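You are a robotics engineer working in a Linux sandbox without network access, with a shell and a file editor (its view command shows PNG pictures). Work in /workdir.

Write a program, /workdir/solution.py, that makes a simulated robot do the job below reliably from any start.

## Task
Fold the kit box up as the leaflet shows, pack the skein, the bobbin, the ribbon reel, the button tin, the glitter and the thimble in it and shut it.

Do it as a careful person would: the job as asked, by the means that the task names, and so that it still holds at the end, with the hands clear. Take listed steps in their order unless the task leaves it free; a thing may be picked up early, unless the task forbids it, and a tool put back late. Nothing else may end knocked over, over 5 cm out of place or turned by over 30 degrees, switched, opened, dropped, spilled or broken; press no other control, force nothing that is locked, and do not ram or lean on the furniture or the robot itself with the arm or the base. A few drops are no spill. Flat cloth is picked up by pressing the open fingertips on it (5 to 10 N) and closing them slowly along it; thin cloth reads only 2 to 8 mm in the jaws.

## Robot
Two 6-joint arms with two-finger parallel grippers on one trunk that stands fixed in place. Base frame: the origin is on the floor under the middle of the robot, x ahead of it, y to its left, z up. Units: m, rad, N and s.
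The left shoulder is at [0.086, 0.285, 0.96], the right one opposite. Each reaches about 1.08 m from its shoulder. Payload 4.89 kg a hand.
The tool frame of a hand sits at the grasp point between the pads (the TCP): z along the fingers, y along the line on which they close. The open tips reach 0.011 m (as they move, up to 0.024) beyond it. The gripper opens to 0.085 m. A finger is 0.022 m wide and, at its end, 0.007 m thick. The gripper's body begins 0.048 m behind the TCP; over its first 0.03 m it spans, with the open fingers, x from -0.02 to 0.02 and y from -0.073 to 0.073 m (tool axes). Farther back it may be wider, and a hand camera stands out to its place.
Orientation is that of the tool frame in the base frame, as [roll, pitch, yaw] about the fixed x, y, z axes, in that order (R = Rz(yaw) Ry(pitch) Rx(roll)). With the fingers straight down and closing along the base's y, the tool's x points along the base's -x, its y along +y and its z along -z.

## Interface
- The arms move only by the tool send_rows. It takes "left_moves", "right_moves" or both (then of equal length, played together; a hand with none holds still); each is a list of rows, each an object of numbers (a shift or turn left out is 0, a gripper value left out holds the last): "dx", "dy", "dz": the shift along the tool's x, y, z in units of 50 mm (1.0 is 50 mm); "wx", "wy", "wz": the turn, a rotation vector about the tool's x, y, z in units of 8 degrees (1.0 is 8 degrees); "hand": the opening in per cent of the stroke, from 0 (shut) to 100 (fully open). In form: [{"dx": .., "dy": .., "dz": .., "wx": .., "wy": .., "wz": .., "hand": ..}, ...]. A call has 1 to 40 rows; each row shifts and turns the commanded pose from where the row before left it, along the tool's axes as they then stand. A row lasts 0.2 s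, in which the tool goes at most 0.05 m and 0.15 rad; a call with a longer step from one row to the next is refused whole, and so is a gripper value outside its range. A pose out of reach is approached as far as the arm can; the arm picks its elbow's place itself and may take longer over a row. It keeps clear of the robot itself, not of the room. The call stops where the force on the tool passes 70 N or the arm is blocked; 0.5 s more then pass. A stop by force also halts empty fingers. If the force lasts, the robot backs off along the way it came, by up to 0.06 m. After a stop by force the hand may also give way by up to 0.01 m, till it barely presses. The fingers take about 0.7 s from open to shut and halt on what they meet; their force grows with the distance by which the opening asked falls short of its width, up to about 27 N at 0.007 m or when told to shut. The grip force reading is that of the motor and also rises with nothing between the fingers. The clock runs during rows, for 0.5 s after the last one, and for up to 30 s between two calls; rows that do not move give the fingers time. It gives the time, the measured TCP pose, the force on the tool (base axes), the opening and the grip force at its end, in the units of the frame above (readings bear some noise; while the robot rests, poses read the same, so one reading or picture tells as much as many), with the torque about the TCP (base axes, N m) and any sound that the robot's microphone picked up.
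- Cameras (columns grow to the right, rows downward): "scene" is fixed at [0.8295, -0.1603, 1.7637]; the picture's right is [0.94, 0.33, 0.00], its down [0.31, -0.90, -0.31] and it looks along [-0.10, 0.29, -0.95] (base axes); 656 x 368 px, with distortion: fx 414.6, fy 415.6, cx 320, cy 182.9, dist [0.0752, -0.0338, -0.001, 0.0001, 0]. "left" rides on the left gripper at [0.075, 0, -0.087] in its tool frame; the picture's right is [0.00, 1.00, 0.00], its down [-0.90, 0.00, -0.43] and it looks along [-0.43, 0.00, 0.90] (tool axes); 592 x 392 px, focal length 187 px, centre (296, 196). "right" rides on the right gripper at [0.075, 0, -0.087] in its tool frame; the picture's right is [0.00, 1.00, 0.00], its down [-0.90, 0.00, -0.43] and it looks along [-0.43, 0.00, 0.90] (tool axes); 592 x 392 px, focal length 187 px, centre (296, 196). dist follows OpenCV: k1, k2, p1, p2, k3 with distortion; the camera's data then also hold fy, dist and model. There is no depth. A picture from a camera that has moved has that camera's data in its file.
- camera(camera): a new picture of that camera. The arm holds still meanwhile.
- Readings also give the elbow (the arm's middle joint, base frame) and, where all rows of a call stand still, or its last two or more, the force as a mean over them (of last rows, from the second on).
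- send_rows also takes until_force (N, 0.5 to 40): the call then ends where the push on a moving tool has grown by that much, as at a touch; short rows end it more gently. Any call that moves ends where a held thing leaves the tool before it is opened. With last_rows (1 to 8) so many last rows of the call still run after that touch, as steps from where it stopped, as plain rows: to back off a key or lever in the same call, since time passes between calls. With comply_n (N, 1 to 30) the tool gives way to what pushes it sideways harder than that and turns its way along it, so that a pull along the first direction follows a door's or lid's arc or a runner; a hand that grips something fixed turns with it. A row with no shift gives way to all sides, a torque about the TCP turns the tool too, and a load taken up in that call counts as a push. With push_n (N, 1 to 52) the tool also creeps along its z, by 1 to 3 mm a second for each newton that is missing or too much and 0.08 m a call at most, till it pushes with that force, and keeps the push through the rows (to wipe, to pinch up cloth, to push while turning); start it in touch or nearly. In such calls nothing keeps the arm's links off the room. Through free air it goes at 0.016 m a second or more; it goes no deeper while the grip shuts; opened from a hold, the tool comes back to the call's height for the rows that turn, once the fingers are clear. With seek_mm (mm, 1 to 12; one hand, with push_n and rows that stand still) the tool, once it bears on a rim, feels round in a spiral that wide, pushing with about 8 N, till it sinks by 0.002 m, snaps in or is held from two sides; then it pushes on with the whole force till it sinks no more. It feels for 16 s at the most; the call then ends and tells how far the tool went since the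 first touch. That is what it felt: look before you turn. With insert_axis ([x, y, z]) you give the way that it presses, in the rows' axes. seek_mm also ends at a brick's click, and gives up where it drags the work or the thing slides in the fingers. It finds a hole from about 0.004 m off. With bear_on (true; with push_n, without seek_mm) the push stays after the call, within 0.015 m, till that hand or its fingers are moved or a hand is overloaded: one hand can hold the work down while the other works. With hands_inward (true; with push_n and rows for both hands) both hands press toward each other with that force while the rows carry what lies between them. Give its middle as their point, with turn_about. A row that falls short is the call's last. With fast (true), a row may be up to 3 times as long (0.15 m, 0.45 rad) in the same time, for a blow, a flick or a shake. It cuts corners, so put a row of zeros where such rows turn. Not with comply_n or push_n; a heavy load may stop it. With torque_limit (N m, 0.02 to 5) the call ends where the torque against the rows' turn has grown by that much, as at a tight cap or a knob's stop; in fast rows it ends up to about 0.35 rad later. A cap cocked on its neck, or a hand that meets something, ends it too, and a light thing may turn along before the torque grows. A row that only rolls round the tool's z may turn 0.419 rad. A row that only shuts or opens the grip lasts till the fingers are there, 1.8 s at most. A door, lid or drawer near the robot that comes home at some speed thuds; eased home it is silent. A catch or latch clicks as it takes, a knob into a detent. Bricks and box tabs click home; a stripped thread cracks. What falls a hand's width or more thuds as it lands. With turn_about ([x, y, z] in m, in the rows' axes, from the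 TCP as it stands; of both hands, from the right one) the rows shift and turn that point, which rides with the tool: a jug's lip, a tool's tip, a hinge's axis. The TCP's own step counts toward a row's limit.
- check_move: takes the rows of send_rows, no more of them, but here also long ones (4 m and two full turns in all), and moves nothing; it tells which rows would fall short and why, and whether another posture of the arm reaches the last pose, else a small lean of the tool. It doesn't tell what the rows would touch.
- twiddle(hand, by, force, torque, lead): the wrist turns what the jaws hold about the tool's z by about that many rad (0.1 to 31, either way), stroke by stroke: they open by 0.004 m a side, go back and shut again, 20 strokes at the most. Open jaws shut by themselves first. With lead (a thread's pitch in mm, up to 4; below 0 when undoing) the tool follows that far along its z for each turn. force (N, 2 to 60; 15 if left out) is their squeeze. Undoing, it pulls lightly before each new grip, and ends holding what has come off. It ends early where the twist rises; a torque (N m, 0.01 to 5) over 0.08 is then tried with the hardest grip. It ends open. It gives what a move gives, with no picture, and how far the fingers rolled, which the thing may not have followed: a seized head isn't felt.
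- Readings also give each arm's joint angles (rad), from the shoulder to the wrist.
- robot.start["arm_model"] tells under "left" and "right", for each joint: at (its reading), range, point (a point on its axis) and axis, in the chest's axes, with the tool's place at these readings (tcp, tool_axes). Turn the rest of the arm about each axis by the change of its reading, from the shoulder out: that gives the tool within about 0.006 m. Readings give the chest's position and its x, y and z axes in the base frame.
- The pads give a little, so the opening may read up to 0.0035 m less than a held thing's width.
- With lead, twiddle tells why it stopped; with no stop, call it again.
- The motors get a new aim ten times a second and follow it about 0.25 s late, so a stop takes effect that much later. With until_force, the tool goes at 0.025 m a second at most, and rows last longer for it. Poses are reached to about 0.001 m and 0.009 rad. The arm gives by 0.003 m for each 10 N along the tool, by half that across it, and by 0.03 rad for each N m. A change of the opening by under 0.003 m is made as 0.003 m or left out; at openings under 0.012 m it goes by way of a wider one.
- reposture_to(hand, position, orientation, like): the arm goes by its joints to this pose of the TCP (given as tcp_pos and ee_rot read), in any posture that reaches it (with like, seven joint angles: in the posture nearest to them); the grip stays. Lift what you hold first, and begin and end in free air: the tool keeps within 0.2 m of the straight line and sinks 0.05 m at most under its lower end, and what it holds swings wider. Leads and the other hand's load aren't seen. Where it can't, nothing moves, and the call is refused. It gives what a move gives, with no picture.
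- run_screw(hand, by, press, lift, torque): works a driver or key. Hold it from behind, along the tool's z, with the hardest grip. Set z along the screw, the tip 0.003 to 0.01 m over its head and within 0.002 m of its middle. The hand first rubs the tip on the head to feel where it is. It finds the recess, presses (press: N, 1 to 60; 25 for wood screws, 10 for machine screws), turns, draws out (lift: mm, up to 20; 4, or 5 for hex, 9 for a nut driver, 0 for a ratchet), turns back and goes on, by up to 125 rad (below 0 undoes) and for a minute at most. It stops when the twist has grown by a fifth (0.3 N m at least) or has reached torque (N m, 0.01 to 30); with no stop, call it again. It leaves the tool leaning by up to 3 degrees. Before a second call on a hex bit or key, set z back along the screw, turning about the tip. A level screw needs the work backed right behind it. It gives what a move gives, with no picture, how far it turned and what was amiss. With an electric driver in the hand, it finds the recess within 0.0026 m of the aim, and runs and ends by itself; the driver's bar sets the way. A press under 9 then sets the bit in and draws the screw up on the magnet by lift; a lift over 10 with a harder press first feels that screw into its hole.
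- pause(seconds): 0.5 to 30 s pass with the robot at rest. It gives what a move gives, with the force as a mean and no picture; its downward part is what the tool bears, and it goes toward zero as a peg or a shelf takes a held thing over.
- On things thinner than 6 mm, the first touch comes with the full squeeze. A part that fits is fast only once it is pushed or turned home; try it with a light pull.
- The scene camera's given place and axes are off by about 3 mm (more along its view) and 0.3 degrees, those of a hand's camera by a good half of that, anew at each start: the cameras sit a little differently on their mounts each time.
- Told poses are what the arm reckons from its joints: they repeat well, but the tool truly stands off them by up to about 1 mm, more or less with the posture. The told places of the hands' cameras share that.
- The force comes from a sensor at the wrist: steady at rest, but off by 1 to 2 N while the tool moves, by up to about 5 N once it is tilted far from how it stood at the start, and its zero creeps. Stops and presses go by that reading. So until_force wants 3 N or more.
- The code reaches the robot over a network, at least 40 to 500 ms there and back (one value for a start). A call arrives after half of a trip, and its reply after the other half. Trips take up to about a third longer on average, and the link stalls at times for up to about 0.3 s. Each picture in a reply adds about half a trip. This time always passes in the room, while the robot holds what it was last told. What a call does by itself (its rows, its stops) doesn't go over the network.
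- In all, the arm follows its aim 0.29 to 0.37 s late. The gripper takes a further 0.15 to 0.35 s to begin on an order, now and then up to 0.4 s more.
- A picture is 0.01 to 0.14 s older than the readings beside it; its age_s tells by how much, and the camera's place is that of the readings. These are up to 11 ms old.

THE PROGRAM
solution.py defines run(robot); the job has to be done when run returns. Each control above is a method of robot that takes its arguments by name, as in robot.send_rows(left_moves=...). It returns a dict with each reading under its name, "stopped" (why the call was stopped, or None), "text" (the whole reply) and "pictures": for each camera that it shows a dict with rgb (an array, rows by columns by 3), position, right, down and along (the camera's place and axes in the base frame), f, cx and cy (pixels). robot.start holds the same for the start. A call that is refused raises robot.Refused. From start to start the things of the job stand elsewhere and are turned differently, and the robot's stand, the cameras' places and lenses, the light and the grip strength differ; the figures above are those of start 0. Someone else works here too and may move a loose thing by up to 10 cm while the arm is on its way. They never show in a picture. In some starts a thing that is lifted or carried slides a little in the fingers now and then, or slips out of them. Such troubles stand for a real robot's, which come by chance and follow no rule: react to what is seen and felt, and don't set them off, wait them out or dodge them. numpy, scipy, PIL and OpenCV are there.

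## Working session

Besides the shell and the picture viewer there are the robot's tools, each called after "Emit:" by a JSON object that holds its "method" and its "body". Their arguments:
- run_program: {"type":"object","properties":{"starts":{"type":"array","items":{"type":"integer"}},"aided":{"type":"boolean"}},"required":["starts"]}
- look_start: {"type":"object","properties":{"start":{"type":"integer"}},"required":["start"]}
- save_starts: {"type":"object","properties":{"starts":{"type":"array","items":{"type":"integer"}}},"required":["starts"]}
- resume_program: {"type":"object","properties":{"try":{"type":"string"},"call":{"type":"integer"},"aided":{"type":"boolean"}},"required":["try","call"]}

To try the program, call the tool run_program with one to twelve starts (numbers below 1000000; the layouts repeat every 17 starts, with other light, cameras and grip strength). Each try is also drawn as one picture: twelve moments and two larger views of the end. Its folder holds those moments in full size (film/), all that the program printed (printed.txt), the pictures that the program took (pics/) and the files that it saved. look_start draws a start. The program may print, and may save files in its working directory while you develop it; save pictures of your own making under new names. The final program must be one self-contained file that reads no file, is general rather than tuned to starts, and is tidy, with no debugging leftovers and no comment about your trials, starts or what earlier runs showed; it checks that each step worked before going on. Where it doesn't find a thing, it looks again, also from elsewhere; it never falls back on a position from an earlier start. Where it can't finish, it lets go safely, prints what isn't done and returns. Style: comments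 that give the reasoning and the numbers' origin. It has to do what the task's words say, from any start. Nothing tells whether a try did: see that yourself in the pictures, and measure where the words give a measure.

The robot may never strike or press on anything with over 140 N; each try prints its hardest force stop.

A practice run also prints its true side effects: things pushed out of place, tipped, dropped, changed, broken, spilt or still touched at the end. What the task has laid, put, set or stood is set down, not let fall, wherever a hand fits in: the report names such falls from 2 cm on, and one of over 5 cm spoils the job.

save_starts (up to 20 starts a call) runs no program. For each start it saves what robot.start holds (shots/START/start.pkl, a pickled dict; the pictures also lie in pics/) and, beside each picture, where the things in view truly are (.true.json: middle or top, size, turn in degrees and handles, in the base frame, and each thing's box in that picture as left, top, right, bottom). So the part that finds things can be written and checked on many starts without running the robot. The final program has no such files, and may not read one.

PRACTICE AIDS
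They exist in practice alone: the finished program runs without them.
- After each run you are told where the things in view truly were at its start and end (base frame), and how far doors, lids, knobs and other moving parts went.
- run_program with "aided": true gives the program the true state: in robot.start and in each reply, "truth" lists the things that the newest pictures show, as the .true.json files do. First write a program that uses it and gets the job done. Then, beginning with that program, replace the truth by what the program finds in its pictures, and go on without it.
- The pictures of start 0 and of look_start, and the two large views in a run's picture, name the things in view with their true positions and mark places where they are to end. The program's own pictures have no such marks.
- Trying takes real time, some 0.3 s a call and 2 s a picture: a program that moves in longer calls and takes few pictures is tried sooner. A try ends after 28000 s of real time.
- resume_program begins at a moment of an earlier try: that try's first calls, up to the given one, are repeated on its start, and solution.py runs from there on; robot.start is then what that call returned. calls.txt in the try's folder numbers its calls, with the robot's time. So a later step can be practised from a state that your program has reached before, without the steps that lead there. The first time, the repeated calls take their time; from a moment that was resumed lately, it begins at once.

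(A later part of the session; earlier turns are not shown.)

```bash
cd /workdir && cat src/k_steps.py src/m_job.py
```

```text
# ---------------------------------------------------------------------------------------------
# The ways of doing each fold
# ---------------------------------------------------------------------------------------------

def plan_bend(job, name, more=0):
    """The pin stands nearly in line with the push, or the blank would turn about it."""
    _, crease, out, _ = PANELS[name]
    kind, along = name.split()[-1], np.cross(UP, out)
    depths = {'side': (126, 150, 100), 'wing': (109, 135, 87), 'flap': (96, 130, 170, 250)}[kind]
    spots = [(abs(off) / 40 + i / 5, *(crease - depth * out + off * along)[:2])
             for i, depth in enumerate(depths) for off in (-25, 0, 25)]
    variants = [(abs(off) / 40 + abs(lean) / 3, (side, name, off, camera, lean, more))
                for side in OTHER for off in (0, -20, 20) for camera in (0, 180) for lean in (0, -8, 8)]
    shapes = [job.box.bent({name: angle}) for angle in (45, 90, 135, 165)]
    return job.plan(bend, variants, pins(job, spots), shapes)


def plan_ear(job, name, more=0):
    end, hand = np.sign(PANELS[name][1][:2])
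    spots = [(abs(u + 30) / 100 + abs(v + 20) / 100, end * u, hand * v)
             for u in (-70, -30, 10) for v in (-50, -20, 10)]
    variants = [(abs(cos(camera)), (side, name, camera, more))
                for side in OTHER for camera in range(0, 360, 45)]
    shapes = [job.box.bent({name: angle}) for angle in (-40, 45, 90, 135, 165)]
    return job.plan(bend_ear, variants, pins(job, spots), shapes)


def plan_two(job, first, second, stands, shapes):
    """A step that one hand begins while the other pins the box, and that both finish."""
    ways = [job.plan(second, [(0, (side, hand))]) for side in OTHER for hand in HANDED]
    way = job.plan(first, [(way.cost, way.arguments) for way in ways if way], stands, shapes)
    return way and way._replace(sequel=second)


def plan_front(job, name, more=0):
    spots = [(abs(u + 35) / 100, u, v) for u in (-35, -70, -120) for v in (-35, 0, 35)]
    shapes = [job.box.bent({'front wall': 90, 'wall top': 90})]
    rolled = job.box.angle['wall top'] + job.box.angle['inner wall']
    scripts = (raise_front, roll) if rolled < 65 else (catch_front, roll_again)
    return plan_two(job, *scripts, pins(job, spots), shapes)


def plan_back(job, name, more=0):
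    spots = [(0, u, v) for u in (0, 30) for v in (-35, 0, 35)]
    variants = [(abs(slant - 40) / 20, (side, hand, camera, slant)) for side in OTHER
                for hand in HANDED for camera in (0, 180) for slant in (25, 40, 55)]
    shapes = [job.box.bent({'back wall': angle}) for angle in (45, 75, 95)]
    return job.plan(raise_back, variants, pins(job, spots), shapes)


def plan_shut(job, name, more=0):
    # The pin bears on the outer half of the front wall's top, clear of the flap.
    stands, away = [], 45 * UP + 45 * heading(job.box.yaw)
    for hand, toward, lean in itertools.product(HANDED, (75, 55, 30, 0), (30, 45)):
        axes = tool(hand * toward, hand * toward, lean)
        edge = vec(87, hand * 35, 54.5)
        stands.append(Stand(0, job.box.pose(edge, axes, TIP + PAD_X * U), 18, away))
    shapes = [job.box.bent(AJAR)]
    return plan_two(job, lower_lid, tuck, lambda side: stands, shapes)


def plan_drag(job, goal):
    variants = [(abs(along) / 60 + abs(lean) / 20, (side, goal, hand, along, camera, lean))
                for hand in HANDED if abs(job.box.angle[f'{HANDED[hand]} side'] - 90) < 25
                for side in OTHER for along in (-45, -25, 0, 25, 45) for camera in (0, 180)
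                for lean in (0, -20, 20)]
    shapes = [job.box.moved(pose) for pose in between(job.box.frame, goal, 4)]
    return job.plan(drag, variants, job.parking, shapes)


# A fold: how it is planned, the angles that it leaves, and the least angle that will do for each
# panel that is looked at afterwards.
Fold = collections.namedtuple('Fold', 'plan angles least')


def leaflet_folds():
    """The folds in the leaflet's order."""
    folds = {}
    for hand in (RIGHT, LEFT):
        # Bending a side far over presses its ears on the floor, which leaves them bent outward.
        side, ears = f'{hand} side', (f'{hand} front ear', f'{hand} back ear')
        folds[side] = Fold(plan_bend, {side: 90, **dict.fromkeys(ears, -40)},
                           {side: 82, **dict.fromkeys(ears, -90)})
    for ear in (f'{hand} {end} ear' for end in ('front', 'back') for hand in (RIGHT, LEFT)):
        folds[ear] = Fold(plan_ear, {ear: 90}, {ear: 80})
    folds['front wall'] = Fold(plan_front, dict.fromkeys(LOCKED, 89.5), {'front wall': 80})
    for wing in ('right wing', 'left wing'):
        folds[wing] = Fold(plan_bend, {wing: 90}, {wing: 84})
    folds['flap'] = Fold(plan_bend, {'flap': 70}, {'flap': 52})
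    folds['back wall'] = Fold(plan_back, {'back wall': 32, 'lid': 1}, {'back wall': 18})
    folds['lid'] = Fold(plan_shut, {'back wall': 90, 'lid': 91, 'flap': 90}, {'back wall': 80})
    return folds


FOLDS = leaflet_folds()


# ---------------------------------------------------------------------------------------------
# Where the box is best worked on
# ---------------------------------------------------------------------------------------------

# Runs of folds that are best done in one place, and the (x, y, yaw) where to begin the search for
# it: there the arms' model has most room for them.
STAGES = [(list(FOLDS)[:7], [(600, 100, 0)]),
          (list(FOLDS)[7:11], [(670, 100, 10), (660, 250, -35)]),
          (list(FOLDS)[11:], [(540, 150, 40), (640, 0, -30)])]


def forecast(job, pose, names):
    """The cost of these folds with the box at a pose; infinite if one cannot be done there."""
    trial, total = job.twin(), 0
    trial.place_box(job.box.moved(pose))
    states = {}
    for name in names:
        states[name], trial.room.box = trial.box, trial.box.bent(FOLDS[name].angles)
    # The late folds are the most demanding, so they are asked first.
    for name in reversed(names):
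        trial.room.box = states[name]
        way = FOLDS[name].plan(trial, name)
        if way is None:
            return np.inf
        total += max(way.cost - 4, 0)     # up to 4 is what any fold may cost in a good place
    return total


def free_places(job):
    """Level frames to which the box can be slid without sweeping anything or leaving the table."""
    box, room = job.box, job.room
    rim = np.vstack([carry(pose, np.insert(EDGES[name][0][::4], 2, 0, axis=1))
                     for name, pose in box.moved(np.eye(4)).panel_frames().items()
                     if name != 'wall top' and name != 'floor'])
    solids = room.fixed_solids() + [thing.solid() for thing in room.things.values()
                                    if not is_packed(job, thing)]
    # While the lid is flat, the pin needs the table under it and under the floor.  Later the box
    # has to stand on the table with room to spare, as the raised lid's weight hangs out behind.
    borne = ([(u, v, 0) for u in (-280, 65) for v in (-70, 70)] if box.angle['back wall'] < 15
             else [(u, v, 0) for u in (-100, 95) for v in (-100, 100)])

    def gaps(poses):
        points = rim @ poses[:, :3, :3].transpose(0, 2, 1) + poses[:, None, :3, 3]
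        return np.array([solid.distance(points).min() for solid in solids])

    need = np.minimum(gaps(box.frame[None]) - 3, 15)
    for x, y, yaw in itertools.product(range(460, 760, 30), range(-200, 360, 25), range(-60, 61, 10)):
        pose = level(vec(x, y, room.top), yaw)
        far, angle = apart(box.frame, pose)
        if far < 260 and carry(invert(room.table) @ pose, borne)[:, :2].min() > 5:
            way = between(box.frame, pose, math.ceil((far + 6 * angle) / 20) + 1)
            yield pose, lambda way=way: (gaps(way[-1:]) > need).all() and (gaps(way) > need).all()


def best_move(job, names):
    """A planned drag to where these folds go well, or None if it is best to stay."""
    def scaled(x, y, yaw):
        return vec(x / 50, y / 90, yaw / 20)

    spots = next(spots for stage, spots in STAGES if names[-1] in stage)
    best = (forecast(job, job.box.frame, names) - 2, None)
    if best[0] <= 0:
        return None
    places = list(free_places(job))
    points = np.array([scaled(*pose[:2, 3], azimuth(pose[:3, 0])) for pose, _ in places]).reshape(-1, 3)
    rank = np.min([norm(points - scaled(*spot)) for spot in spots], axis=0)
    rank += 0.3 * norm(points - scaled(*job.box.origin[:2], job.box.yaw))
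    budget = 40
    while budget > 0 and best[0] > 1 and rank.min(initial=np.inf) < np.inf:
        i = rank.argmin()
        rank[i], (pose, is_free) = np.inf, places[i]
        if is_free():
            cost = forecast(job, pose, names)
            way = plan_drag(job, pose) if cost < best[0] else None
            best = (cost, way) if way else best
            # Try somewhere else next, and not for long once there is a place that will do.
            rank += 1.5 * np.exp(-norm(points - points[i]) ** 2)
            budget -= 1 if best[0] == np.inf else 4
    return best[1]


# ---------------------------------------------------------------------------------------------
# The job
# ---------------------------------------------------------------------------------------------

def retreat(job, height=125):
    """Let go of the card, and draw both hands back along their fingers, which takes them apart."""
    hands = job.hands
    for side in sorted(OTHER, key=lambda side: -hands.pose[side][2, 3]):
        try:
            if 1.5 < hands.width(side) < 12:
                hands.grip(side, 30)
            rise, back = job.room.top + height - carry(hands.pose[side], TIP)[2], -hands.pose[side][:3, 2]
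            if rise > 0:
                first = shifted(hands.pose[side], min(rise, 70) * back / max(back[2], 0.7))
                hands.go(side, first, shifted(first, max(rise - 70, 0) * UP), step=15)
        except Trouble as trouble:
            print(f'Could not lift the {side} hand: {trouble}')


def prepare(job, plan, *wanted):
    """Plan a step and bring the hands to its start; again if anything proves to be elsewhere.  The
    step is about the `wanted` thing, or else about the box."""
    def places():
        return [job.box.frame, *(job.room.things[name].frame for name in SIZES)]

    for _ in range(5):
        way, planned = plan(), places()
        if way is None:
            raise NoWay('the arms have no way to do it')
        job.begin(way)
        pictures = [job.picture(side) for side in (way.arguments[:1] if wanted else OTHER)]
        if not wanted:
            look(job, pictures=pictures)
        check_things(job, pictures, wanted)
        far, angles = np.transpose(list(map(apart, planned, places())))
        if far.max() < 6 and angles[0] < 2 and angles.max() < 7:
            job.begin(way)
            return way
    raise Trouble('things do not stay put')


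def play(job, way):
    """Do a planned fold, with the other hand pinning the box."""
    hands, stand, pinning = job.hands, way.stand, OTHER[way.arguments[0]]
    hands.go(pinning, shifted(stand.pose, 6 * UP))
    # Leaning fingers give as much again as the arm does.
    hands.nudge(pinning, -(6 + 1.25 * stand.force / hands.STIFFNESS) * UP, step=9)
    hands.press(pinning, -UP, stand.force, 8)
    way.script(job, *way.arguments)
    hands.go(pinning, shifted(stand.pose, 4 * UP), stand.above, step=20)
    if way.sequel:
        way.sequel(job, *way.arguments)


def fold(job, name):
    """Make a fold and see that it has taken; if not, again and further."""
    plan, angles, least = FOLDS[name]
    more = 0
    for _ in range(4):
        try:
            if plan(job, name, more) is None:
                make_room(job, [name])
            play(job, prepare(job, lambda: plan(job, name, more)))
            job.box.angle.update(angles)
        except Trouble as trouble:
            print(f'The {name} gave trouble: {trouble}')
            retreat(job)
        look(job, list(least))
        short = max(angle - job.box.angle[panel] for panel, angle in least.items())
        if short <= 0:
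            if name == 'front wall':
                job.box.angle.update(angles)
            return
        print(f'The {name} is {short:.0f} degrees short')
        if short < 25:
            more = min(more + 5, 10)
    raise Trouble(f'the {name} could not be folded')


def make_room(job, names):
    """Slide the box to where these folds can be done, unless they can be done where it is."""
    way = best_move(job, names)
    if way is not None:
        goal = way.arguments[1]
        way = prepare(job, lambda: plan_drag(job, goal))
        drag(job, *way.arguments)
        look(job)


def recover(job):
    """After trouble with a thing: see whether the hand still holds it, and raise the hand."""
    if job.load is None:
        return
    hands, (side, thing, grasp) = job.hands, job.load
    hands.wait(1)
    if hands.opening[side] or hands.width(side) < HELD:
        under = hands.pose[side] @ invert(grasp)
        under[2, 3] = job.room.top
        job.load, job.room.things[thing.name] = None, thing.moved(under)
    hands.nudge(side, max(job.room.top + 75 - carry(hands.pose[side], TIP)[2], 1) * UP, step=15)


def pack(job, name):
    """Put a thing in the box, unless it is there, and see that it lies there."""
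    for _ in range(10):
        if job.load is None and is_packed(job, job.room.things[name]):
            return
        try:
            if job.load is None:
                take(job, *prepare(job, lambda: plan_pack(job, name), name).arguments[:3])
            # The box is loose too: it is looked at before the way to it, and from right over it.
            look(job)
            way, planned = plan_pack(job, name), job.box.frame
            job.begin(way)
            side, goal = way.arguments
            bring(job, goal)
            glance(job, [side])
            if max(apart(planned, job.box.frame)) > 8:
                raise Trouble('the box has been moved')
            put(job, goal)
        except Trouble as trouble:
            print(f'The {name} gave trouble: {trouble}')
            recover(job)
        if job.load is None:
            find(job, name)
    # Against a wall no finger fits beside it, but it is in the box all the same.
    if job.load or not is_packed(job, job.room.things[name], 20):
        raise Trouble(f'the {name} could not be packed')


def count_contents(job):
    """See all six in the box at once, and pack again what is not."""
    for _ in range(3):
        pictures = [picture for camera in (0, 180) for picture in job.view(
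            job.box.origin, 250, cameras=job.box.yaw + camera + span(-60, 60, 30))]
        look(job, pictures=pictures)
        check_things(job, pictures, SIZES)
        strays = [name for name in SIZES if not is_packed(job, job.room.things[name], 20)]
        if not strays:
            return
        for name in strays:
            pack(job, name)
    raise Trouble('things do not stay in the box')


def shut(job):
    """Shut the lid, and see that it stays shut."""
    for _ in range(4):
        try:
            make_room(job, ['lid'])
            play(job, prepare(job, lambda: plan_shut(job, 'lid')))
        except Trouble as trouble:
            print(f'The lid gave trouble: {trouble}')
        retreat(job, 250)       # over a lid that springs up again
        look_at_lid(job)
        gap = 180 - job.box.angle['back wall'] - job.box.angle['lid']
        if gap < 6 and job.box.angle['back wall'] > 80:
            return
        print(f'The lid stands {gap:.0f} degrees open')
        if gap > 60:
            count_contents(job)
            for name in SIZES:
                pack(job, name)     # something may be in its way
    raise Trouble('the lid could not be shut')


def let_go(job):
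    """Set down what a hand holds, on the table if it can or else right there, and lift the hands."""
    try:
        way = job.load and plan_deliver(job, places_on_table)
        if way:
            job.begin(way)
            deliver(job, *way.arguments)
        elif job.load:
            side, thing, grasp = job.load
            height = (job.hands.pose[side] @ invert(grasp))[2, 3] - job.room.top
            job.hands.nudge(side, -height * UP, step=5, until_force=4)
            job.hands.grip(side, thing.width + 8)
    except Trouble as trouble:
        print(f'Could not set it down: {trouble}')
    retreat(job, 200)


def steps():
    """The job in order: what each step is for, and its function and arguments."""
    yield 'find the blank and the six things', lambda job: find_all(job, survey(job)), ()
    # The blank can be slid only by a side that stands, and has to be done with before the lid.
    first, *walls = STAGES[0][0]
    for names in ([first], walls, STAGES[1][0]):
        if names != [first]:
            yield f'make room for the {names[0]}', make_room, [names]
        for name in names:
            yield f'fold the {name}', fold, [name]
    for name in SIZES:
        yield f'pack the {name}', pack, [name]
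    yield 'count the contents', count_contents, ()
    yield 'shut the lid', shut, ()


def run(robot):
    job, to_do = Job(robot), list(steps())
    try:
        while to_do:
            _, step, arguments = to_do[0]
            step(job, *arguments)
            del to_do[0]
        print('The box is folded, packed and shut.')
    except Exception as trouble:    # whatever it is, the hands have to end clear
        print(f'Stopped: {trouble}.  Not done: ' + ', '.join(purpose for purpose, *_ in to_do) + '.')
        let_go(job)
```

```bash
cd /workdir && sed -n 288,348p src/d_hands.py; cat src/h_plan.py
```

```text
            stopped = self.reply['stopped']
            if not stopped:
                continue
            if until_force and 'as was asked' in stopped:
                # The robot then aims at the point of the way that the tool got to.
                for side, (poses, _) in steps.items():
                    fine = np.concatenate([between(a, b, 60) for a, b in zip(poses[:-1], poses[1:])])
                    here = self.measured(side)
                    self.pose[side] = min(fine, key=lambda pose: sum(apart(pose, here)))
                return True
            # After any other stop, it aims at where the hands are.
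            for side in OTHER:
                self.pose[side] = self.measured(side)
                self.opening[side] = 0 if side in holding else self.width(side)
            if 'left the tool' not in stopped or set(holding) & set(steps):
                raise Trouble(stopped.split(';')[0])
            # It also takes open jaws that touch the card with both fingers for a hold.
            row = first + int(re.search(r'row (\d+)', stopped)[1])
            return self.move({side: list(zip(*steps[side]))[row:] for side in steps}, step,
                             until_force=until_force)
        return False

    def press(self, side, direction, force, within):
        for _ in range(6):
            missing = force + self.force(side) @ direction
            if abs(missing) < 0.15 * force or within <= 0:
                break
            further = np.clip(missing / self.STIFFNESS, -6, min(within, 6))
            self.nudge(side, further * direction, step=4)
            within -= further
        if -self.force(side) @ direction < 0.4 * force:
            raise Trouble(f'the {side} hand met nothing where it was to push')

    def expect_hold(self, side, least, most):
        if not least <= self.width(side) <= most:
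            raise Trouble(f'the {side} jaws read {self.width(side):.0f} mm, not {least} to {most}')

    def expect_height(self, side, least, most):
        height = carry(self.measured(side), TIP)[2] - self.room.top
        if not least <= height <= most:
            raise Trouble(f'the {side} hand came to rest {height:.0f} mm high, not {least} to {most}')

    def travel(self, goals, **how):
        goals = {side: (pose, opening) for side, (pose, opening) in goals.items()
                 if max(apart(self.pose[side], pose)) > 0.1 or opening != self.opening[side]}
        # One hand after the other; if each is in the other's way, both first go home.
        for order in itertools.permutations(goals):
            trial, routes = Hands(self.room, self.pose, self.opening), {}
            for side in order:
                routes[side] = trial.route(side, *goals[side])
                if routes[side] is None:
                    break
                trial.pose[side], trial.opening[side] = goals[side]
            else:
                for side in order:
                    self.follow(side, routes[side], goals[side][1])
                return
        homes = {side: (self.home(side), self.opening[side]) for side in goals}
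        if all(apart(self.pose[side], homes[side][0])[0] < 5 for side in goals):
            raise NoWay('no free way for the arms')
        self.travel(homes)
# ---------------------------------------------------------------------------------------------
# Choosing how to do a step
# ---------------------------------------------------------------------------------------------

CAMERA = vec(75, 0, -87)    # where a hand's camera sits, in the tool frame
# Standard errors of a camera's place and turn on its mount, from the robot's description.
MOUNT_DOUBT = vec(2, 2, 3, 0.25, 0.25, 0.25)


def risk(gap, spare=2):
    """Gaps under 25 and joints near their stops cost extra, on the scale of a step's variants."""
    return np.where((gap < 0) | (spare < 1), np.inf,
                    (np.clip(25 - gap, 0, 25) / 8) ** 2 + 2 * np.clip(2 - spare, 0, 1))


class Stand:
    """A place for the hand that does not act: in the air, or pressing down with a force."""

    def __init__(self, cost, pose, force=0, away=70 * UP):
        self.cost, self.pose, self.force = cost, pose, force
        self.above = shifted(pose, away) if force else pose


# A planned step: the script's arguments, the hands that rehearsed it, the idle hand's stand, and
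# the script that both hands go on with, if any.
Way = collections.namedtuple('Way', 'cost script arguments trial stand sequel', defaults=[None] * 5)


class Job:
    """The robot, what it knows of the room, and the means to plan a step."""

    def __init__(self, robot):
        self.room = Room()
        self.hands = RealHands(robot, self.room)
        self.mounts = {camera: np.zeros(6) for camera in (LEFT, RIGHT, 'scene')}
        self.load = None        # one of the six things, while a hand holds it

    @property
    def box(self):
        return self.room.box

    def place_box(self, box):
        """Take the box to be elsewhere, and what is packed in it along with it."""
        change = box.frame @ invert(self.box.frame)
        self.room.things = {name: thing.moved(change @ thing.frame) if is_packed(self, thing) else thing
                            for name, thing in self.room.things.items()}
        self.room.box = box

    def pictures_in(self, reply):
        arms = [Posture(side, self.hands.measured(side)).spheres(self.hands.width(side))
                for side in OTHER]
        return [Picture(shot, camera, arms, self.mounts) for camera, shot in reply['pictures'].items()]

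    def picture(self, camera):
        pictures = self.pictures_in(self.hands.call('camera', camera=camera))
        return next(picture for picture in pictures if picture.camera == camera)

    def twin(self, sides=OTHER):
        """A copy to rehearse with, that has these hands only."""
        twin = copy.copy(self)
        twin.room = copy.copy(self.room)
        twin.room.box, twin.room.things = self.box.bent({}), dict(self.room.things)
        twin.hands = Hands(twin.room, {side: self.hands.pose[side] for side in sides},
                           {side: self.hands.opening[side] for side in sides})
        return twin

    def rehearse(self, script, arguments, sides=OTHER):
        """Play a script on the model.  Returns the hands that played it, or None if it fails."""
        trial = self.twin(sides)
        try:
            script(trial, *arguments)
        except NoWay:
            return None
        return trial.hands

    def plan(self, script, variants, stands=None, shapes=None):
        """The cheapest Way to do a step, or None.

        `variants` are (cost, arguments) for the script.  With `stands`, the first argument is the
        one hand that the script moves, and stands(side) lists places for the other; `shapes` are
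        then the states of the box that it must keep clear of.
        """
        best, rated = Way(np.inf), {}
        for cost, arguments in sorted(variants, key=lambda variant: variant[0]):
            if cost >= best.cost:
                break
            trial = self.rehearse(script, arguments, arguments[:1] if stands else OTHER)
            if trial is None:
                continue
            cost += risk(trial.least, trial.spare) + sum(
                self.effort(side, Posture(side, pose))[0] for side, (pose, _) in trial.first.items())
            if not stands:
                best = Way(cost, script, arguments, trial) if cost < best.cost else best
                continue
            other = OTHER[arguments[0]]
            if other not in rated:
                places = stands(other)
                costs, spheres = self.rate(other, [[stand.above, stand.pose] for stand in places],
                                           0, 'card', shapes)
                costs += [stand.cost for stand in places]
                rated[other] = [(costs[i], places[i], spheres[i]) for i in costs.argsort()]
            swept = np.concatenate(trial.swept)
            for more, stand, spheres in rated[other]:
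                if cost + more >= best.cost:
                    break
                # A few poses of the acting hand rule out most places quickly.
                if cost + more + risk(gap_between(swept[::10], spheres[1]).min()) < best.cost:
                    gap = min(gap_between(swept, spheres[1]).min(), gap_between(swept[0], spheres[0]))
                    total = cost + more + risk(gap)
                    best = Way(total, script, arguments, trial, stand) if total < best.cost else best
        return best if best.cost < np.inf else None

    def rate(self, side, poses, opening, touch, shapes=None):
        """For each row of poses, what it costs an arm to take them all, and its spheres there."""
        posture, rows = Posture(side, poses), np.shape(poses)[:2]
        spheres = posture.spheres(opening)
        gaps = np.minimum(self.room.gap(spheres, touch, shapes), own_gap(spheres))
        costs = risk(gaps.reshape(rows).min(1), posture.spare.reshape(rows).min(1))
        return costs + self.effort(side, posture)[::rows[1]], spheres.reshape(*rows, -1, 3)

    def parking(self, side):
        """Places in the air for an idle hand: where it is, or high up on its own side."""
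        here, outward = self.hands.pose[side], 1 if side == LEFT else -1
        if self.load and side == self.load.side:
            return [Stand(0, here)]
        stands = [Stand(0, here)] if self.room.gap(self.hands.spheres(side))[0] > 25 else []
        for x, y in itertools.product((300, 450, 600), (100, 250, 400, 550)):
            place = vec(x, outward * y, self.room.top + 340)
            posture = Posture(side, frame(place, tool(180)))
            pose = posture.rolled_to(Posture(side, here).joints[:, 5].clip(-2.5, 2.5))[0]
            stands.append(Stand(1, pose))
        return stands

    def effort(self, side, posture):
        """A small cost for the way from where an arm is to each pose of a posture."""
        here = self.hands.pose[side]
        roll = posture.joints[:, 5] - Posture(side, here).joints[:, 5]
        return np.abs(roll) / 8 + norm(posture.poses[:, :3, 3] - here[:3, 3]) / 1000

    def begin(self, way):
        """Bring both hands to where a planned step starts."""
        goals = dict(way.trial.first)
        if way.stand is not None:
            other = OTHER[way.arguments[0]]
            goals[other] = way.stand.above, 0 if way.stand.force else self.hands.opening[other]
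        self.hands.travel(goals)

    def view(self, target, distance, sides=OTHER, cameras=range(0, 360, 45)):
        """A picture of a point from about straight above, by a hand whose camera stands toward
        one of these azimuths.  It comes in a list, which is empty if no hand gets there."""
        # This line of sight passes through the part of the picture that the fingers leave free.
        spot = CAMERA + distance * vec(-0.1, 0, 1)

        def look_from(job, side, axes):
            job.hands.travel({side: (frame(target - axes @ spot, axes), STROKE)})

        variants = []
        for side, camera, lean in itertools.product(sides, cameras, (0, 15, 30, 45)):
            axes = tool(camera, azimuth(self.hands.home(side)[:3, 3] * (0, 1, 0) - target), lean)
            if not self.load or side != self.load.side:
                variants.append((lean / 8, (side, axes)))
        way = self.plan(look_from, variants, self.parking)
        if way is None:
            return []
        self.begin(way)
        return [self.picture(way.arguments[0])]
```

```bash
cd /workdir && cat src/l_pack.py src/l_shut.py src/i_look.py
```

```text
# ---------------------------------------------------------------------------------------------
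# Packing
# ---------------------------------------------------------------------------------------------

# The corners (u, v) of the part of the floor that ears, wings and flap keep clear of as the lid
# comes down.
PACKING = vec(-76, -78), vec(68, 78)
# A place (u, v) for each thing, the skein lying along v.  Packed in order, things and fingers
# then keep 10 from each other and from the walls.
SLOTS = {'skein': (-2, 32), 'bobbin': (46, 37), 'ribbon reel': (-6, -53), 'button tin': (45, -31),
         'glitter': (-48, -8), 'thimble': (-47, 42)}


HELD = 10   # the jaws read more than this on any of the things; the soft skein squashes to 19
# A thing in a hand, and the tool's pose in the thing's frame.
Load = collections.namedtuple('Load', 'side thing grasp')


def spare_room(thing, poses):
    """How far inside the packing area a thing lies, at each of these poses in the box's frame."""
    outline = thing.outline(poses)[..., :2]
    return np.minimum(outline - PACKING[0], PACKING[1] - outline).min((1, 2))


def is_packed(job, thing, slack=4):
    """Whether a thing lies in the packing area, give or take what pictures can tell."""
    return spare_room(thing, (invert(job.box.frame) @ thing.frame)[None])[0] > -slack


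def opening_for(thing, slope):
    """13 to spare a side; less where the jaws slope (a sine), or the lower one would be in the
    table before they are round the thing."""
    return thing.width + 26 - 22 * abs(slope)


def grasps(thing):
    """Costs, and tool poses in a thing's frame, for taking it by its sides.  The hand leans to
    reach far, best away from its camera; a round thing lets the jaws stay level then."""
    is_round = thing.tip != 90
    costs, poses = [], []
    for camera, lean, roll in itertools.product(
            range(0, 360, 15 if is_round else 180), (-25, -12, 0, 12, 22, 30, 37, 44),
            (0,) if is_round else (0, -10, 10, -20, 20, -27, 27, -33, 33, -38, 38)):
        axes = turn(heading(camera), roll) @ tool(camera, camera + 180, lean)
        # The pads' lowest corner stays 2.5 over the table, also while the jaws are still open.
        wide = opening_for(thing, axes[2, 1])
        low = 2.5 + PAD_X * abs(axes[2, 0]) + (wide / 2 + 5) * abs(axes[2, 1])
        middle = UP * thing.height * (0.7 if is_round else 0.5)
        beyond = min((middle[2] - low) / -axes[2, 2], 11)
        if beyond > -5:
            poses.append(frame(middle + (beyond - reach(thing.width)) * axes[:, 2], axes))
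            costs.append(abs(lean) / 20 + (roll / 14) ** 2)
    return np.array(costs), np.array(poses)


def places_in_box(job, thing):
    """Costs, and poses in the box's frame, of the free places nearest to a thing's slot."""
    offsets = np.arange(-10, 11) * np.abs(np.arange(-10, 11)) ** 0.5 * 3.5
    slot = vec(*SLOTS[thing.name], CARD)
    spots = grid(frame(slot), offsets, offsets).reshape(-1, 3)
    poses = np.array([level(spot, 90) for spot in spots[norm(spots - slot).argsort()]])
    free = job.room.clearance(thing.outline(job.box.frame @ poses) + 5 * UP) > 5
    poses = poses[free & (spare_room(thing, poses) >= 0)][:50]
    yaws = range(0, 360, 180 if thing.tip == 90 else 15)
    poses = np.concatenate([poses @ level(0 * UP, yaw) for yaw in yaws])
    return norm(poses[:, :3, 3] - slot) / 8, poses


def places_on_table(job, thing):
    """The same for free places on the table near the box, where both arms reach well."""
    box, offsets = job.box, span(-360, 360, 30)
    spots = grid(box.frame, offsets, offsets).reshape(-1, 3)
    costs = norm(spots - box.origin) / 100 + norm(spots - thing.frame[:3, 3]) / 200
    free = ((job.room.clearance(spots[:, None] + 30 * UP) > 85) & (norm(spots - box.origin) > 150)
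            & (carry(invert(job.room.table), spots)[:, :2].min(1) > 60)
            & (norm(spots - thing.frame[:3, 3]) > 60) & (spots[:, 0] < 870))
    order = np.flatnonzero(free)[costs[free].argsort()][:30]
    swings = (0, -30, 30, -60, 60)
    poses = [invert(box.frame) @ level(spots[i], azimuth(thing.frame[:3, 0]) + swing)
             for i in order for swing in swings]
    return (costs[order, None] + np.abs(swings) / 100).ravel(), np.reshape(poses, (-1, 4, 4))


def take(job, side, name, grasp):
    """Take a thing from where it stands."""
    hands, thing = job.hands, job.room.things[name]
    pose, wide = thing.frame @ grasp, opening_for(thing, grasp[2, 1])
    hands.travel({side: (shifted(pose, -75 * pose[:3, 2]), wide)})
    hands.go(side, shifted(pose, -42 * pose[:3, 2]), touch='things')
    job.load = Load(side, job.room.things.pop(name), grasp)
    # Feeling its way, as the thing may have been moved since the last picture.
    if hands.go(side, pose, step=5, touch='things', until_force=6):
        raise Trouble('a finger met something on the way down')
    hands.grip(side, 0, 'things')
    hands.expect_hold(side, HELD, wide - 4)


def bring(job, goal):
    """Carry the held thing, level, to over its `goal` in the box's frame.  It goes only as high as
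    it has to, so that it would not fall far."""
    hands, (side, thing, grasp) = job.hands, job.load
    start, end = hands.pose[side] @ invert(grasp), job.box.frame @ goal
    yaw, swing = azimuth(start[:3, 0]), wrap(azimuth(end[:3, 0]) - azimuth(start[:3, 0]))
    # Of the two ways to turn, the one that does not take the last joint past its stop.
    for swing in (swing, swing - math.copysign(360, swing)):
        count = math.ceil(max(norm(end[:2, 3] - start[:2, 3]) / 15, abs(swing) / 7, 1))
        poses = np.array([level(start[:3, 3] + share * (end[:3, 3] - start[:3, 3]), yaw + share * swing)
                          for share in np.linspace(0, 1, count + 1)])
        if Posture(side, poses @ grasp).smooth():
            break
    heights, above = np.full(len(poses), np.inf), np.full(len(poses), True)
    for height in range(112, 10, -6):
        poses[:, 2, 3] = job.room.top + height
        spheres = Posture(side, poses @ grasp).spheres(thing.width)
        free = np.minimum(job.room.clearance(thing.outline(poses)), job.room.gap(spheres)) > 13
        above &= free | (heights == np.inf)
        heights[above & free] = height
    if heights.max() == np.inf:
        raise NoWay('something is in the way')
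    # Rising and sinking by 10 a step at most, it is up in good time.
    steps = np.arange(len(poses))
    poses[:, 2, 3] = job.room.top + (heights - 10 * (np.abs(steps - steps[:, None]) - 1).clip(0)).max(1)
    hands.go(side, *poses @ grasp, step=20, touch='things')
    hands.expect_hold(side, HELD, STROKE)


def put(job, goal):
    """Lower the held thing till it stands, which is early if it has slid in the fingers."""
    hands, (side, thing, grasp) = job.hands, job.load
    thing = thing.moved(job.box.frame @ goal)
    pose = thing.frame @ grasp
    height = hands.pose[side][2, 3] - pose[2, 3]
    hands.go(side, shifted(pose, height * UP), touch='things')
    if height > 50:
        hands.go(side, shifted(pose, 45 * UP), step=15, touch='things')
    hands.go(side, shifted(pose, -1.5 * UP), step=5, touch='things', until_force=4)
    if hands.pose[side][2, 3] > pose[2, 3] + 20:
        hands.go(side, shifted(pose, height * UP), step=15)
        raise Trouble('it met something on the way down')
    hands.grip(side, max(hands.width(side), thing.width) + 8, 'things')
    job.load = None
    hands.go(side, shifted(pose, -35 * pose[:3, 2]), shifted(pose, 50 * UP - 35 * pose[:3, 2]),
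             step=15, touch='things')
    job.room.things[thing.name] = thing


def deliver(job, side, goal):
    bring(job, goal)
    put(job, goal)


def fetch(job, side, name, grasp, goal):
    take(job, side, name, grasp)
    deliver(job, side, goal)


def best_goals(job, side, thing, grasp, places, count):
    """The few cheapest (cost, goal) among `places` for a thing that is held in this way."""
    costs, goals = places
    poses = job.box.frame @ goals @ grasp
    near = Posture(side, poses).spare > 1
    if not near.any():
        return []
    rows = np.stack([poses[near] @ frame(-back * UP) for back in (0, 18, 35)], axis=1)
    costs = costs[near] + job.rate(side, rows, thing.width + 8, 'things')[0]
    return [(costs[i], goals[near][i]) for i in costs.argsort()[:count] if costs[i] < np.inf]


def plan_fetch(job, name, find_places):
    """The cheapest Way to bring a thing to one of the places that find_places gives, or None."""
    without = job.twin()
    thing = without.room.things.pop(name)
    (costs, poses), places, options = grasps(thing), find_places(without, thing), []
    rows = thing.frame @ np.stack([poses @ frame(-75 * UP), poses], axis=1)
    for side in OTHER:
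        totals = costs + without.rate(side, rows, np.repeat(opening_for(thing, poses[:, 2, 1]), 2),
                                      'things')[0]
        options += [(totals[i], i, side) for i in totals.argsort()[:12] if totals[i] < np.inf]
    best = None
    for total, i, side in sorted(options) if len(places[0]) else ():
        if best and total + places[0].min() + 1 > best.cost:
            break
        variants = [(costs[i] + cost, (side, name, poses[i], goal))
                    for cost, goal in best_goals(without, side, thing, poses[i], places, 5)]
        way = job.plan(fetch, variants, job.parking)
        best = way if way and (not best or way.cost < best.cost) else best
    return best


def plan_deliver(job, find_places):
    """The same for the thing that is held."""
    side, thing, grasp = job.load
    goals = best_goals(job, side, thing, grasp, find_places(job, thing), 30)
    return job.plan(deliver, [(cost, (side, goal)) for cost, goal in goals], job.parking)


def plan_pack(job, name):
    """Straight into the box; or, if the hand has to lean too far for that, first nearer to it."""
    if job.load:
        thing, plan = job.load.thing, functools.partial(plan_deliver, job)
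    else:
        thing, plan = job.room.things[name], functools.partial(plan_fetch, job, name)
    direct = plan(places_in_box)
    if direct and (direct.cost < 6 or norm(thing.frame[:3, 3] - job.box.origin) < 280):
        return direct
    way = plan(places_on_table) or direct
    if way is None:
        raise NoWay('the arms have no way to do it')
    return way


# ---------------------------------------------------------------------------------------------
# Shutting the lid
# ---------------------------------------------------------------------------------------------

LID_CREASE = vec(-HALF_U, 0, 53)    # once the back wall stands
AJAR = {'back wall': 88, 'lid': 48}  # as far as the lid goes while the other hand pins the box


def on_lid(job, hand, slope, off=vec(0, 0, 0)):
    """The pose of the shut hand that holds the lid down at a slope, near its free end.  It works
    left (`hand` 1) or right (-1) of the middle, and leans that way to make room for the other."""
    lean = min((90 - slope) * 0.45, 22)
    point = swung(LID_CREASE + hand * 50 * V, U, 140, slope, 1.5 + PAD_X * sin(lean))
    return job.box.pose(point + off, tool(hand * 90, hand * 90, lean), TIP + hand * 7 * V)


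def lower_lid(job, side, hand):
    """Push the back wall up from behind, and the lid over."""
    def at(point):
        return job.box.pose(point + hand * 50 * V, tool(hand * 90), TIP + hand * 7 * V)

    job.hands.travel({side: (at(vec(-310, 0, 220)), 0)})
    track = [at(vec(-310, 0, 75))]
    track += [at(swung(vec(-HALF_U, 0, CARD / 2), -U, 216, angle) - 22 * UP) for angle in span(30, 90, 6)]
    track += [on_lid(job, hand, slope) for slope in (84, 76, 66, 56, 48, 41)]
    job.hands.go(side, *track, step=20, touch='card', shapes=())
    job.box.angle.update(AJAR)


def tuck(job, side, hand):
    """Take the lid over with the other hand, fold the flap in behind the front wall and press the
    lid down, while the first hand stands behind the box."""
    hands, other, how = job.hands, OTHER[side], dict(touch='card', shapes=(), close=True)
    crease = LID_CREASE - hand * 25 * V

    def straddling(slope, lower, rise=0):
        # One open finger lies on the lid, 42 from its corner, and the other at `lower`.
        upper = swung(crease, U, LID - 42, slope, 1.5)
        opening, slant = norm(lower - upper), math.degrees(math.atan2(*(upper - lower)[[2, 0]] * (1, -1)))
        return job.box.pose((upper + lower) / 2 + rise * UP, tool(-hand * 90, 0, slant),
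                            reach(opening) * UP), opening

    def on_flap(slope, angle, rise=0, depth=23):
        corner = swung(crease, U, LID, slope)
        return straddling(slope, swung(corner, U, depth, slope - angle, 1.5), rise)

    def behind(u, z):
        return job.box.pose(vec(u, crease[1], z), tool(180, 180, 15), reach(70) * UP), 70

    flap = job.box.angle['flap']
    hands.travel({side: (on_lid(job, hand, 41), 0), other: on_flap(28, flap, 75)}, touch='card', shapes=())
    hands.go(side, on_lid(job, hand, 35), on_lid(job, hand, 29), step=8, **how)
    job.box.angle['lid'] = 60
    glance(job)
    hands.go(other, on_flap(28, flap, 25), on_flap(28, flap, 10), on_flap(28, flap),
             on_flap(25, flap + 3), on_flap(22, flap + 7), **how)
    hands.go(side, on_lid(job, hand, 29, vec(-10, hand * 10, 25)),
             job.box.pose(vec(-60, hand * 80, 130), tool(hand * 135, hand * 120, 15)),
             behind(-125, 90), **how)
    hands.go(side, behind(-112, 38), behind(-97, 38), step=10, **how)
    hands.go(other, *[on_flap(*way) for way in ((20, 84), (19, 92), (18, 98), (18, 104), (15, 104),
                                                (12, 104), (9, 104, 0, 20))], **how)
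    hands.go(other, *[straddling(slope, vec(u, crease[1], z))
                      for slope, u, z in ((6, 84, 60), (3, 90, 59), (0, 94, 58), (-1.5, 94, 57))], **how)
    hands.wait(5)
    hands.nudge(other, 10 * UP, step=3, **how)
    hands.nudge(other, 60 * UP, **how)
    hands.go(side, behind(-122, 38), behind(-142, 100), step=10, **how)


# ---------------------------------------------------------------------------------------------
# Looking
# ---------------------------------------------------------------------------------------------

def survey(job):
    """Find the blank, the table and the leaflet, and learn how the cameras sit on their mounts."""
    hands, room = job.hands, job.room
    pictures = job.pictures_in(hands.reply)
    hands.move({side: [shifted(pose, UP * max(5, room.top + 330 - pose[2, 3]))]
                for side, pose in hands.pose.items()}, step=45)
    box = search_box(Box((0, 0, room.top), 0), pictures, range(-180, 180, 4), vec(600, 100), 560)
    room.box = box = fit_box(box, pictures, dict(x=20, y=20, z=20, yaw=5), mounts=MOUNT_DOUBT)[0]
    room.table = find_table(pictures, box)
    for camera in (0, 90, -90, 180):
        room.leaflet = find_leaflet(pictures, box)
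        if room.leaflet is not None:
            break
        pictures += job.view(carry(box.frame, (0, 100, 0)), 430, cameras=[box.yaw + camera])
    else:
        raise Trouble('the leaflet was not found, so the arms cannot keep clear of it')
    # Two pictures with the camera on opposite sides tell its mount's error from the blank's place.
    for side, camera in ((LEFT, -90), (LEFT, 90), (RIGHT, 90), (RIGHT, -90)):
        pictures += job.view(carry(box.frame, (-30, 0, 0)), 260, [side],
                             [box.yaw + camera + more for more in (0, -25, 25)])
    room.box = fit_box(box, pictures, dict(x=5, y=5, z=5, yaw=1), mounts=MOUNT_DOUBT)[0]
    room.top = job.box.origin[2] = feel_top(job)
    for mount in job.mounts.values():
        mount[:] = 0
    room.box = fit_box(job.box, pictures, dict(x=5, y=5, yaw=1), mounts=MOUNT_DOUBT)[0]
    borne, expected = edge_tally(job.box, pictures, PANELS)
    if borne < 0.5 * expected:
        raise Trouble('the flat blank was not found')
    room.table[2, 3] = room.leaflet[2, 3] = room.top
    return pictures


def feel_top(job):
    """The table's height, from a touch on the blank."""
    def touch(job, side, camera):
        job.hands.travel({side: (job.box.pose(vec(-30, 0, 90), tool(camera)), 0)})
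        job.hands.nudge(side, -82 * UP, step=20, touch='card')
        job.hands.press(side, -UP, 10, 18)

    way = job.plan(touch, [(0, (side, camera)) for side in OTHER for camera in range(0, 360, 90)],
                   job.parking)
    if way is None:
        raise NoWay('the blank is out of reach')
    job.begin(way)
    touch(job, *way.arguments)
    side = way.arguments[0]
    height = carry(job.hands.measured(side), TIP)[2] - CARD
    job.hands.nudge(side, 90 * UP)
    return height


def look(job, changed=(), pictures=None):
    """Find the box anew, and the angles of the `changed` panels: first from where the hands are,
    then from right above, and at last by a search all round."""
    pictures = pictures or [job.picture(side) for side in OTHER]
    target = np.mean([job.box.corners()[name].mean(0) for name in ('floor', *changed)], axis=0)
    for attempt in range(5):
        box, sure = locate(job.box, pictures, changed)
        if not sure and attempt > 1:
            box = search_box(job.box, pictures, job.box.yaw + span(-60, 60, 3), job.box.origin, 160)
            box, sure = locate(box, pictures, changed)
        if sure:
            job.place_box(box)
            return
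        if attempt == 1:
            pictures.append(job.picture('scene'))
        cameras = job.box.yaw + 135 * attempt + vec(-45, 0, 45) if attempt else range(0, 360, 45)
        pictures += job.view(target, 260 + 30 * attempt, cameras=cameras)
    # A panel that shows too little of itself is taken to stand where it fits best, if all else fits.
    box, sure = locate(box, pictures)
    if not sure:
        raise Trouble('the box was not seen well enough')
    job.place_box(box)


def look_at_lid(job):
    """Find how the lid stands: roughly, so that the hands can keep clear of it, and then from both
    sides and from behind, where a gap under it shows."""
    pictures = [job.picture(camera) for camera in job.mounts]
    job.place_box(swing_lid(job.box, pictures))
    for camera in (90, -90, 180):
        pictures += job.view(job.box.origin + WALL * UP, 270, cameras=job.box.yaw + camera + vec(0, -25, 25))
    job.place_box(swing_lid(job.box, pictures))
    look(job, pictures=pictures)


def glance(job, cameras=OTHER):
    """Correct the box's place from where the hands are, if it is seen well enough from there."""
    if job.hands.live:
        box, sure = locate(job.box, [job.picture(camera) for camera in cameras])
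        if sure:
            job.place_box(box)


def find(job, name, pictures=()):
    """Find a thing anew: in these pictures, then from above its place and from other sides, and at
    last from all over the table.  In good views it has a likeness of 0.5 to 0.9, and other things,
    edges and shadows have under 0.4."""
    room, pictures, last = job.room, list(pictures), job.room.things[name]
    spots = grid(room.table, span(120, 780, 220), span(110, 550, 220)).reshape(-1, 3)
    spots = [last.middle()] * 3 + sorted(spots, key=lambda spot: norm(spot - last.middle()))
    for attempt, spot in enumerate(spots):
        if attempt or not pictures:
            cameras = 135 * attempt + vec(-45, 0, 45) if attempt > 1 else range(0, 360, 45)
            pictures = pictures[-2:] + job.view(spot, 260, cameras=cameras)
        match = match_near(room, last, pictures)
        if match.likeness < 0.5:
            # It may have been moved by 100, or have slipped from the fingers and tipped over.
            match = max(match, match_far(room, name, pictures, spot, 150, (0, 90, 180)),
                        key=lambda match: match.likeness + 0.1 * (match.thing.tip == last.tip))
        if match.likeness > 0.42:
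            room.things[name] = match.thing
            return
    raise Trouble(f'the {name} was not found')


def find_all(job, pictures):
    """Find the six things.  The blank takes up the near half of the table, and has been seen."""
    room = job.room
    for spot in grid(room.table, (560, 780), (110, 300)).reshape(-1, 3):
        pictures += job.view(spot, 300)
    middle = carry(room.table, (*TABLE_SIZE / 2, 0))
    for name in SIZES:
        room.things[name] = match_far(room, name, pictures, middle, 550, [0]).thing
        find(job, name, pictures)


def check_things(job, pictures, wanted=()):
    """Find anew the `wanted` things, and any whose place these pictures show to be bare."""
    for name in list(job.room.things):
        match = match_near(job.room, job.room.things[name], pictures)
        if name in wanted or match.views > 0.9 and match.likeness < 0.15:
            find(job, name, pictures)
```

```bash
cd /workdir && cat d_log.py d_run.py build.py seg.sh ed.py; ls; ls runs 2>/dev/null | tail
```

```text
# ---- development harness (not part of the final program) ----
import pickle,traceback,base64,builtins,time
np.set_printoptions(suppress=True,precision=1,linewidth=200)
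REC=[]; NCALL=[0]; JOB=[None]; STATES={}; TRUTH={}
def log(*a):
    with open('log.txt','a') as f: builtins.print(*a,file=f)
_call=RealHands.call
def _logged(self,control,**kw):
    r=_call(self,control,**kw); NCALL[0]+=1
    if control=='camera':
        tt=r.get('truth') or []; tt=tt.get('things',tt) if isinstance(tt,dict) else tt
        TRUTH.clear(); TRUTH.update({t['name']:t for t in tt})
        REC.append(dict({k:v for k,v in {**self.reply,**r}.items() if k not in('arm_model','pictures')},n=NCALL[0],box=box_state(self.room.box),mounts=copy.deepcopy(JOB[0].mounts),
            pictures={c:{k:v for k,v in s.items() if k!='rgb'} for c,s in r['pictures'].items()}))
        log(NCALL[0],'  pic',kw['camera'],true_line(self.room.box))
    else:
        ex=[l[:170] for l in r['text'].split('\n') if l and not l.startswith(('left','right','chest','time_s')) and 'as much as was asked' not in l and 'stops so far' not in l]
        out=[]
        for s in OTHER:
            if s+'_moves' in kw or norm(self.force(s))>3:
                p=carry(self.measured(s),TIP); f=self.force(s); b=self.room.box
                if b is not None: p=carry(invert(b.frame),p); f=f@b.frame[:3,:3]
                out.append(f"{s[0].upper() if s+'_moves' in kw else s[0]}{p.round(1)} F{f.round(0)} w{self.width(s):.0f}")
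        log(NCALL[0],'t%.0f'%r['time_s'],' '.join(out),('STOP '+str(r['stopped'])[:75]) if r['stopped'] else '',ex or '')
    return r
RealHands.call=_logged
def box_state(b): return None if b is None else (b.origin.copy(),b.yaw,dict(b.angle))
TNAME={'right side':'left side','left side':'right side','right front ear':'left front ear','left front ear':'right front ear','right back ear':'left back ear','left back ear':'right back ear','right wing':'left lid wing','left wing':'right lid wing','flap':'lid flap'}
def short(n): return ''.join(w[0] for w in n.split()) if ' ' in n else n
def true_line(b):
    if not TRUTH or b is None: return ''
    out=[]
    if 'kit box' in TRUTH:
        t=TRUTH['kit box']; out.append(f"true@{carry(invert(b.frame),1000*vec(*t['centre']))[:2]} {wrap(t['yaw']-90-b.yaw):.1f} tilt{t['tilt']}")
    for n in PANELS:
        t=TRUTH.get('kit box '+TNAME.get(n,n))
        if t and 'now' in t and abs(t['now'])>1: out.append(f"{short(n)}={t['now']:.0f}")
    for n in SIZES:
        t=TRUTH.get(n)
        if t and (n not in LAST or norm(vec(*t['centre'])-LAST[n]['centre'])>0.004 or t['tilt']!=LAST[n]['tilt']):
            LAST[n]=t; log('    TRUE',n,1000*vec(*t['centre']),'inbox',carry(invert(b.frame),1000*vec(*t['centre'])),'yaw',t['yaw'],'tilt',t['tilt'])
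    return ' '.join(out)
LAST={}
def mark(name):
    j=JOB[0]; log('=====',name,'call',NCALL[0])
    st={k:v for k,v in j.__dict__.items() if k not in('hands','room','load')}
    room=dict(j.room.__dict__); room['box']=box_state(j.room.box); room['things']={n:dict(t.__dict__) for n,t in j.room.things.items()}
    STATES[name]=dict(n=NCALL[0],job=copy.deepcopy(st),room=copy.deepcopy(room),pose=dict(j.hands.pose),opening=dict(j.hands.opening),zero=dict(j.hands.zero))
    pickle.dump(STATES,open('states.pkl','wb')); pickle.dump(REC,open('rec.pkl','wb'))
def restore(robot,st):
    extra='left_tcp_pos' not in robot.start
    class R:
        Refused=robot.Refused
        start=robot.pause(seconds=0.5) if extra else robot.start
        def __getattr__(s,k): return getattr(robot,k)
    j=Job(R()); JOB[0]=j; j.__dict__.update(st['job']); j.room.__dict__.update(st['room']); NCALL[0]=st['n']+extra
    o,y,a=st['room']['box']; j.room.box=Box(o,y); j.room.box.angle=a
    j.room.things={}
    for n,d in st['room']['things'].items(): t=Thing.__new__(Thing); t.__dict__.update(d); j.room.things[n]=t
    j.hands.pose,j.hands.opening,j.hands.zero=st['pose'],st['opening'],st['zero']
    return j
def guarded(f):
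    def run(robot):
        try: f(robot)
        except Exception:
            log(traceback.format_exc()); builtins.print(traceback.format_exc()[-500:])
        pickle.dump(REC,open('rec.pkl','wb'))
    return run

NAMES=list(SIZES)
def est_line(b):
    return f"est@{b.origin.round(1)} {b.yaw:.1f} "+' '.join(f"{short(n)}={a:.0f}" for n,a in b.angle.items() if abs(a)>1)
_locate=locate
def locate(box,pictures,changed=()):
    b,sure=_locate(box,pictures,changed)
    log('    locate',len(pictures),sure,[f'{x:.0f}/{y}' for x,y in [edge_tally(b,pictures,n) for n in [PANELS,*([n] for n in changed)]]],est_line(b),'|',true_line(b))
    return b,sure
_begin=Job.begin
def begin(self,way):
    log('    begin %.1f'%way.cost,way.script.__name__,[a if not isinstance(a,np.ndarray) else '' for a in way.arguments],'least %.0f'%way.trial.least,(carry(invert(self.box.frame),carry(way.stand.pose,TIP)).round(),(way.stand.pose[:3,2]@self.box.frame[:3,:3]).round(2).tolist()) if way.stand and way.stand.force else '')
    _begin(self,way)
Job.begin=begin
def true_things(job):
    for n in NAMES:
        if n in TRUTH: job.room.things[n]=Thing(n,level(vec(*1000*vec(*TRUTH[n]['centre'][:2]),job.room.top),TRUTH[n]['yaw'] if n=='skein' else 0))

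_follow=RealHands.follow
def follow(self,side,poses,opening):
    n=NCALL[0]; _follow(self,side,poses,opening)
    if NCALL[0]>n:
        m=self.measured(side); b=self.pose[side]
        log('    off',side[0],(m[:3,3]-b[:3,3]).round(1),Rotation.from_matrix(m[:3,:3]@b[:3,:3].T).as_rotvec(degrees=True).round(1))
RealHands.follow=follow
def snap(job,*cams):
    for c in cams or ('scene',): job.picture(c)

def print(*a): log('PRINT',*a); builtins.print(*a)


_steps=steps
def steps():
    for purpose,step,args in _steps():
        def wrapped(job,*a,step=step,purpose=purpose):
            JOB[0]=job
            try: step(job,*a)
            except Exception:
                log(traceback.format_exc()); raise
            mark(purpose)
        yield purpose,wrapped,args
_find=find
def find(job,name,pictures=()):
    _find(job,name,pictures); t=job.room.things[name]; s=''
    if name in LAST: s=' err %.0f'%norm(t.frame[:2,3]-1000*vec(*LAST[name]['centre'][:2]))
    log('    found',name,t.frame[:2,3],'tip',t.tip,'yaw %.0f'%azimuth(t.frame[:3,0]),'inbox',carry(invert(job.box.frame),t.frame[:3,3])[:2],s)
_near=match_near
def match_near(room,thing,pictures):
    m=_near(room,thing,pictures)
    if m.views>0.5: log('      near',thing.name,thing.tip,'%.2f/%.1f'%m[1:],len(pictures))
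    return m
run=guarded(run)
import glob,sys
src=''.join(open(f).read() for f in sorted(glob.glob('/workdir/src/*.py')))
open('/workdir/core.py','w').write(src.rstrip()+'\n')
if len(sys.argv)>1:
    extra=''.join(open(f).read() for f in sys.argv[1:] if f!='final')
    open('/workdir/solution.py','w').write(src.rstrip()+'\n'+extra)
#!/bin/bash
# seg.sh RUN PATTERN BEFORE AFTER [nth]
f=$(ls -d /workdir/runs/$1*)/log.txt
grep -v "  off \|   near " $f > /workdir/tmp/seg.txt
n=$(grep -n "$2" /workdir/tmp/seg.txt | sed -n "${5:-1}p" | cut -d: -f1)
sed -n "$((n-$3)),$((n+$4))p" /workdir/tmp/seg.txt | sed 's/[rl][fb]e=[-0-9]*//g; s/ [rl]s=[0-9]*//g; s/tilt0//; s/\. / /g; s/\.\]/]/g; s/  */ /g' | cut -c1-${W:-190}
def sub(path,*pairs):
    p='/workdir/'+path; s=open(p).read()
    for a,b in zip(pairs[::2],pairs[1::2]):
        assert s.count(a)==1,(path,s.count(a),a[:80])
        s=s.replace(a,b)
    open(p,'w').write(s)
def cut(path,start,end,new):
    p='/workdir/'+path; s=open(p).read(); i=s.index(start); j=s.index(end,i+1) if end else len(s)
    open(p,'w').write(s[:i]+new+s[j:])
build.py
core.py
d_full.py
d_log.py
d_run.py
d_state.py
d_survey.py
d_x.py
dev.py
e.py
ed.py
emb.py
fake.py
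kin.py
lay.py
lg.sh
lib0.py
mk.py
mont.py
p.sh
pics
recs.py
rooms.pkl
runs
seg.sh
shots
solution.py
src
start0
t_data.py
t_dbg.py
t_ear.py
t_find.py
t_gone.py
t_items0.py
t_lay.py
t_leaf.py
t_lid.py
t_m.py
t_m2.py
t_m3.py
t_m4.py
t_m5.py
t_pack.py
t_pack2.py
t_paint.py
t_place.py
t_plan.py
t_prof.py
t_room.py
t_scan.py
t_sph.py
t_x.py
tmp
tools.py
048_start16
049_start16
050_start16
051_start16
052_start16
053_start16
054_start2
054_start3
054_start5
054_start6
```

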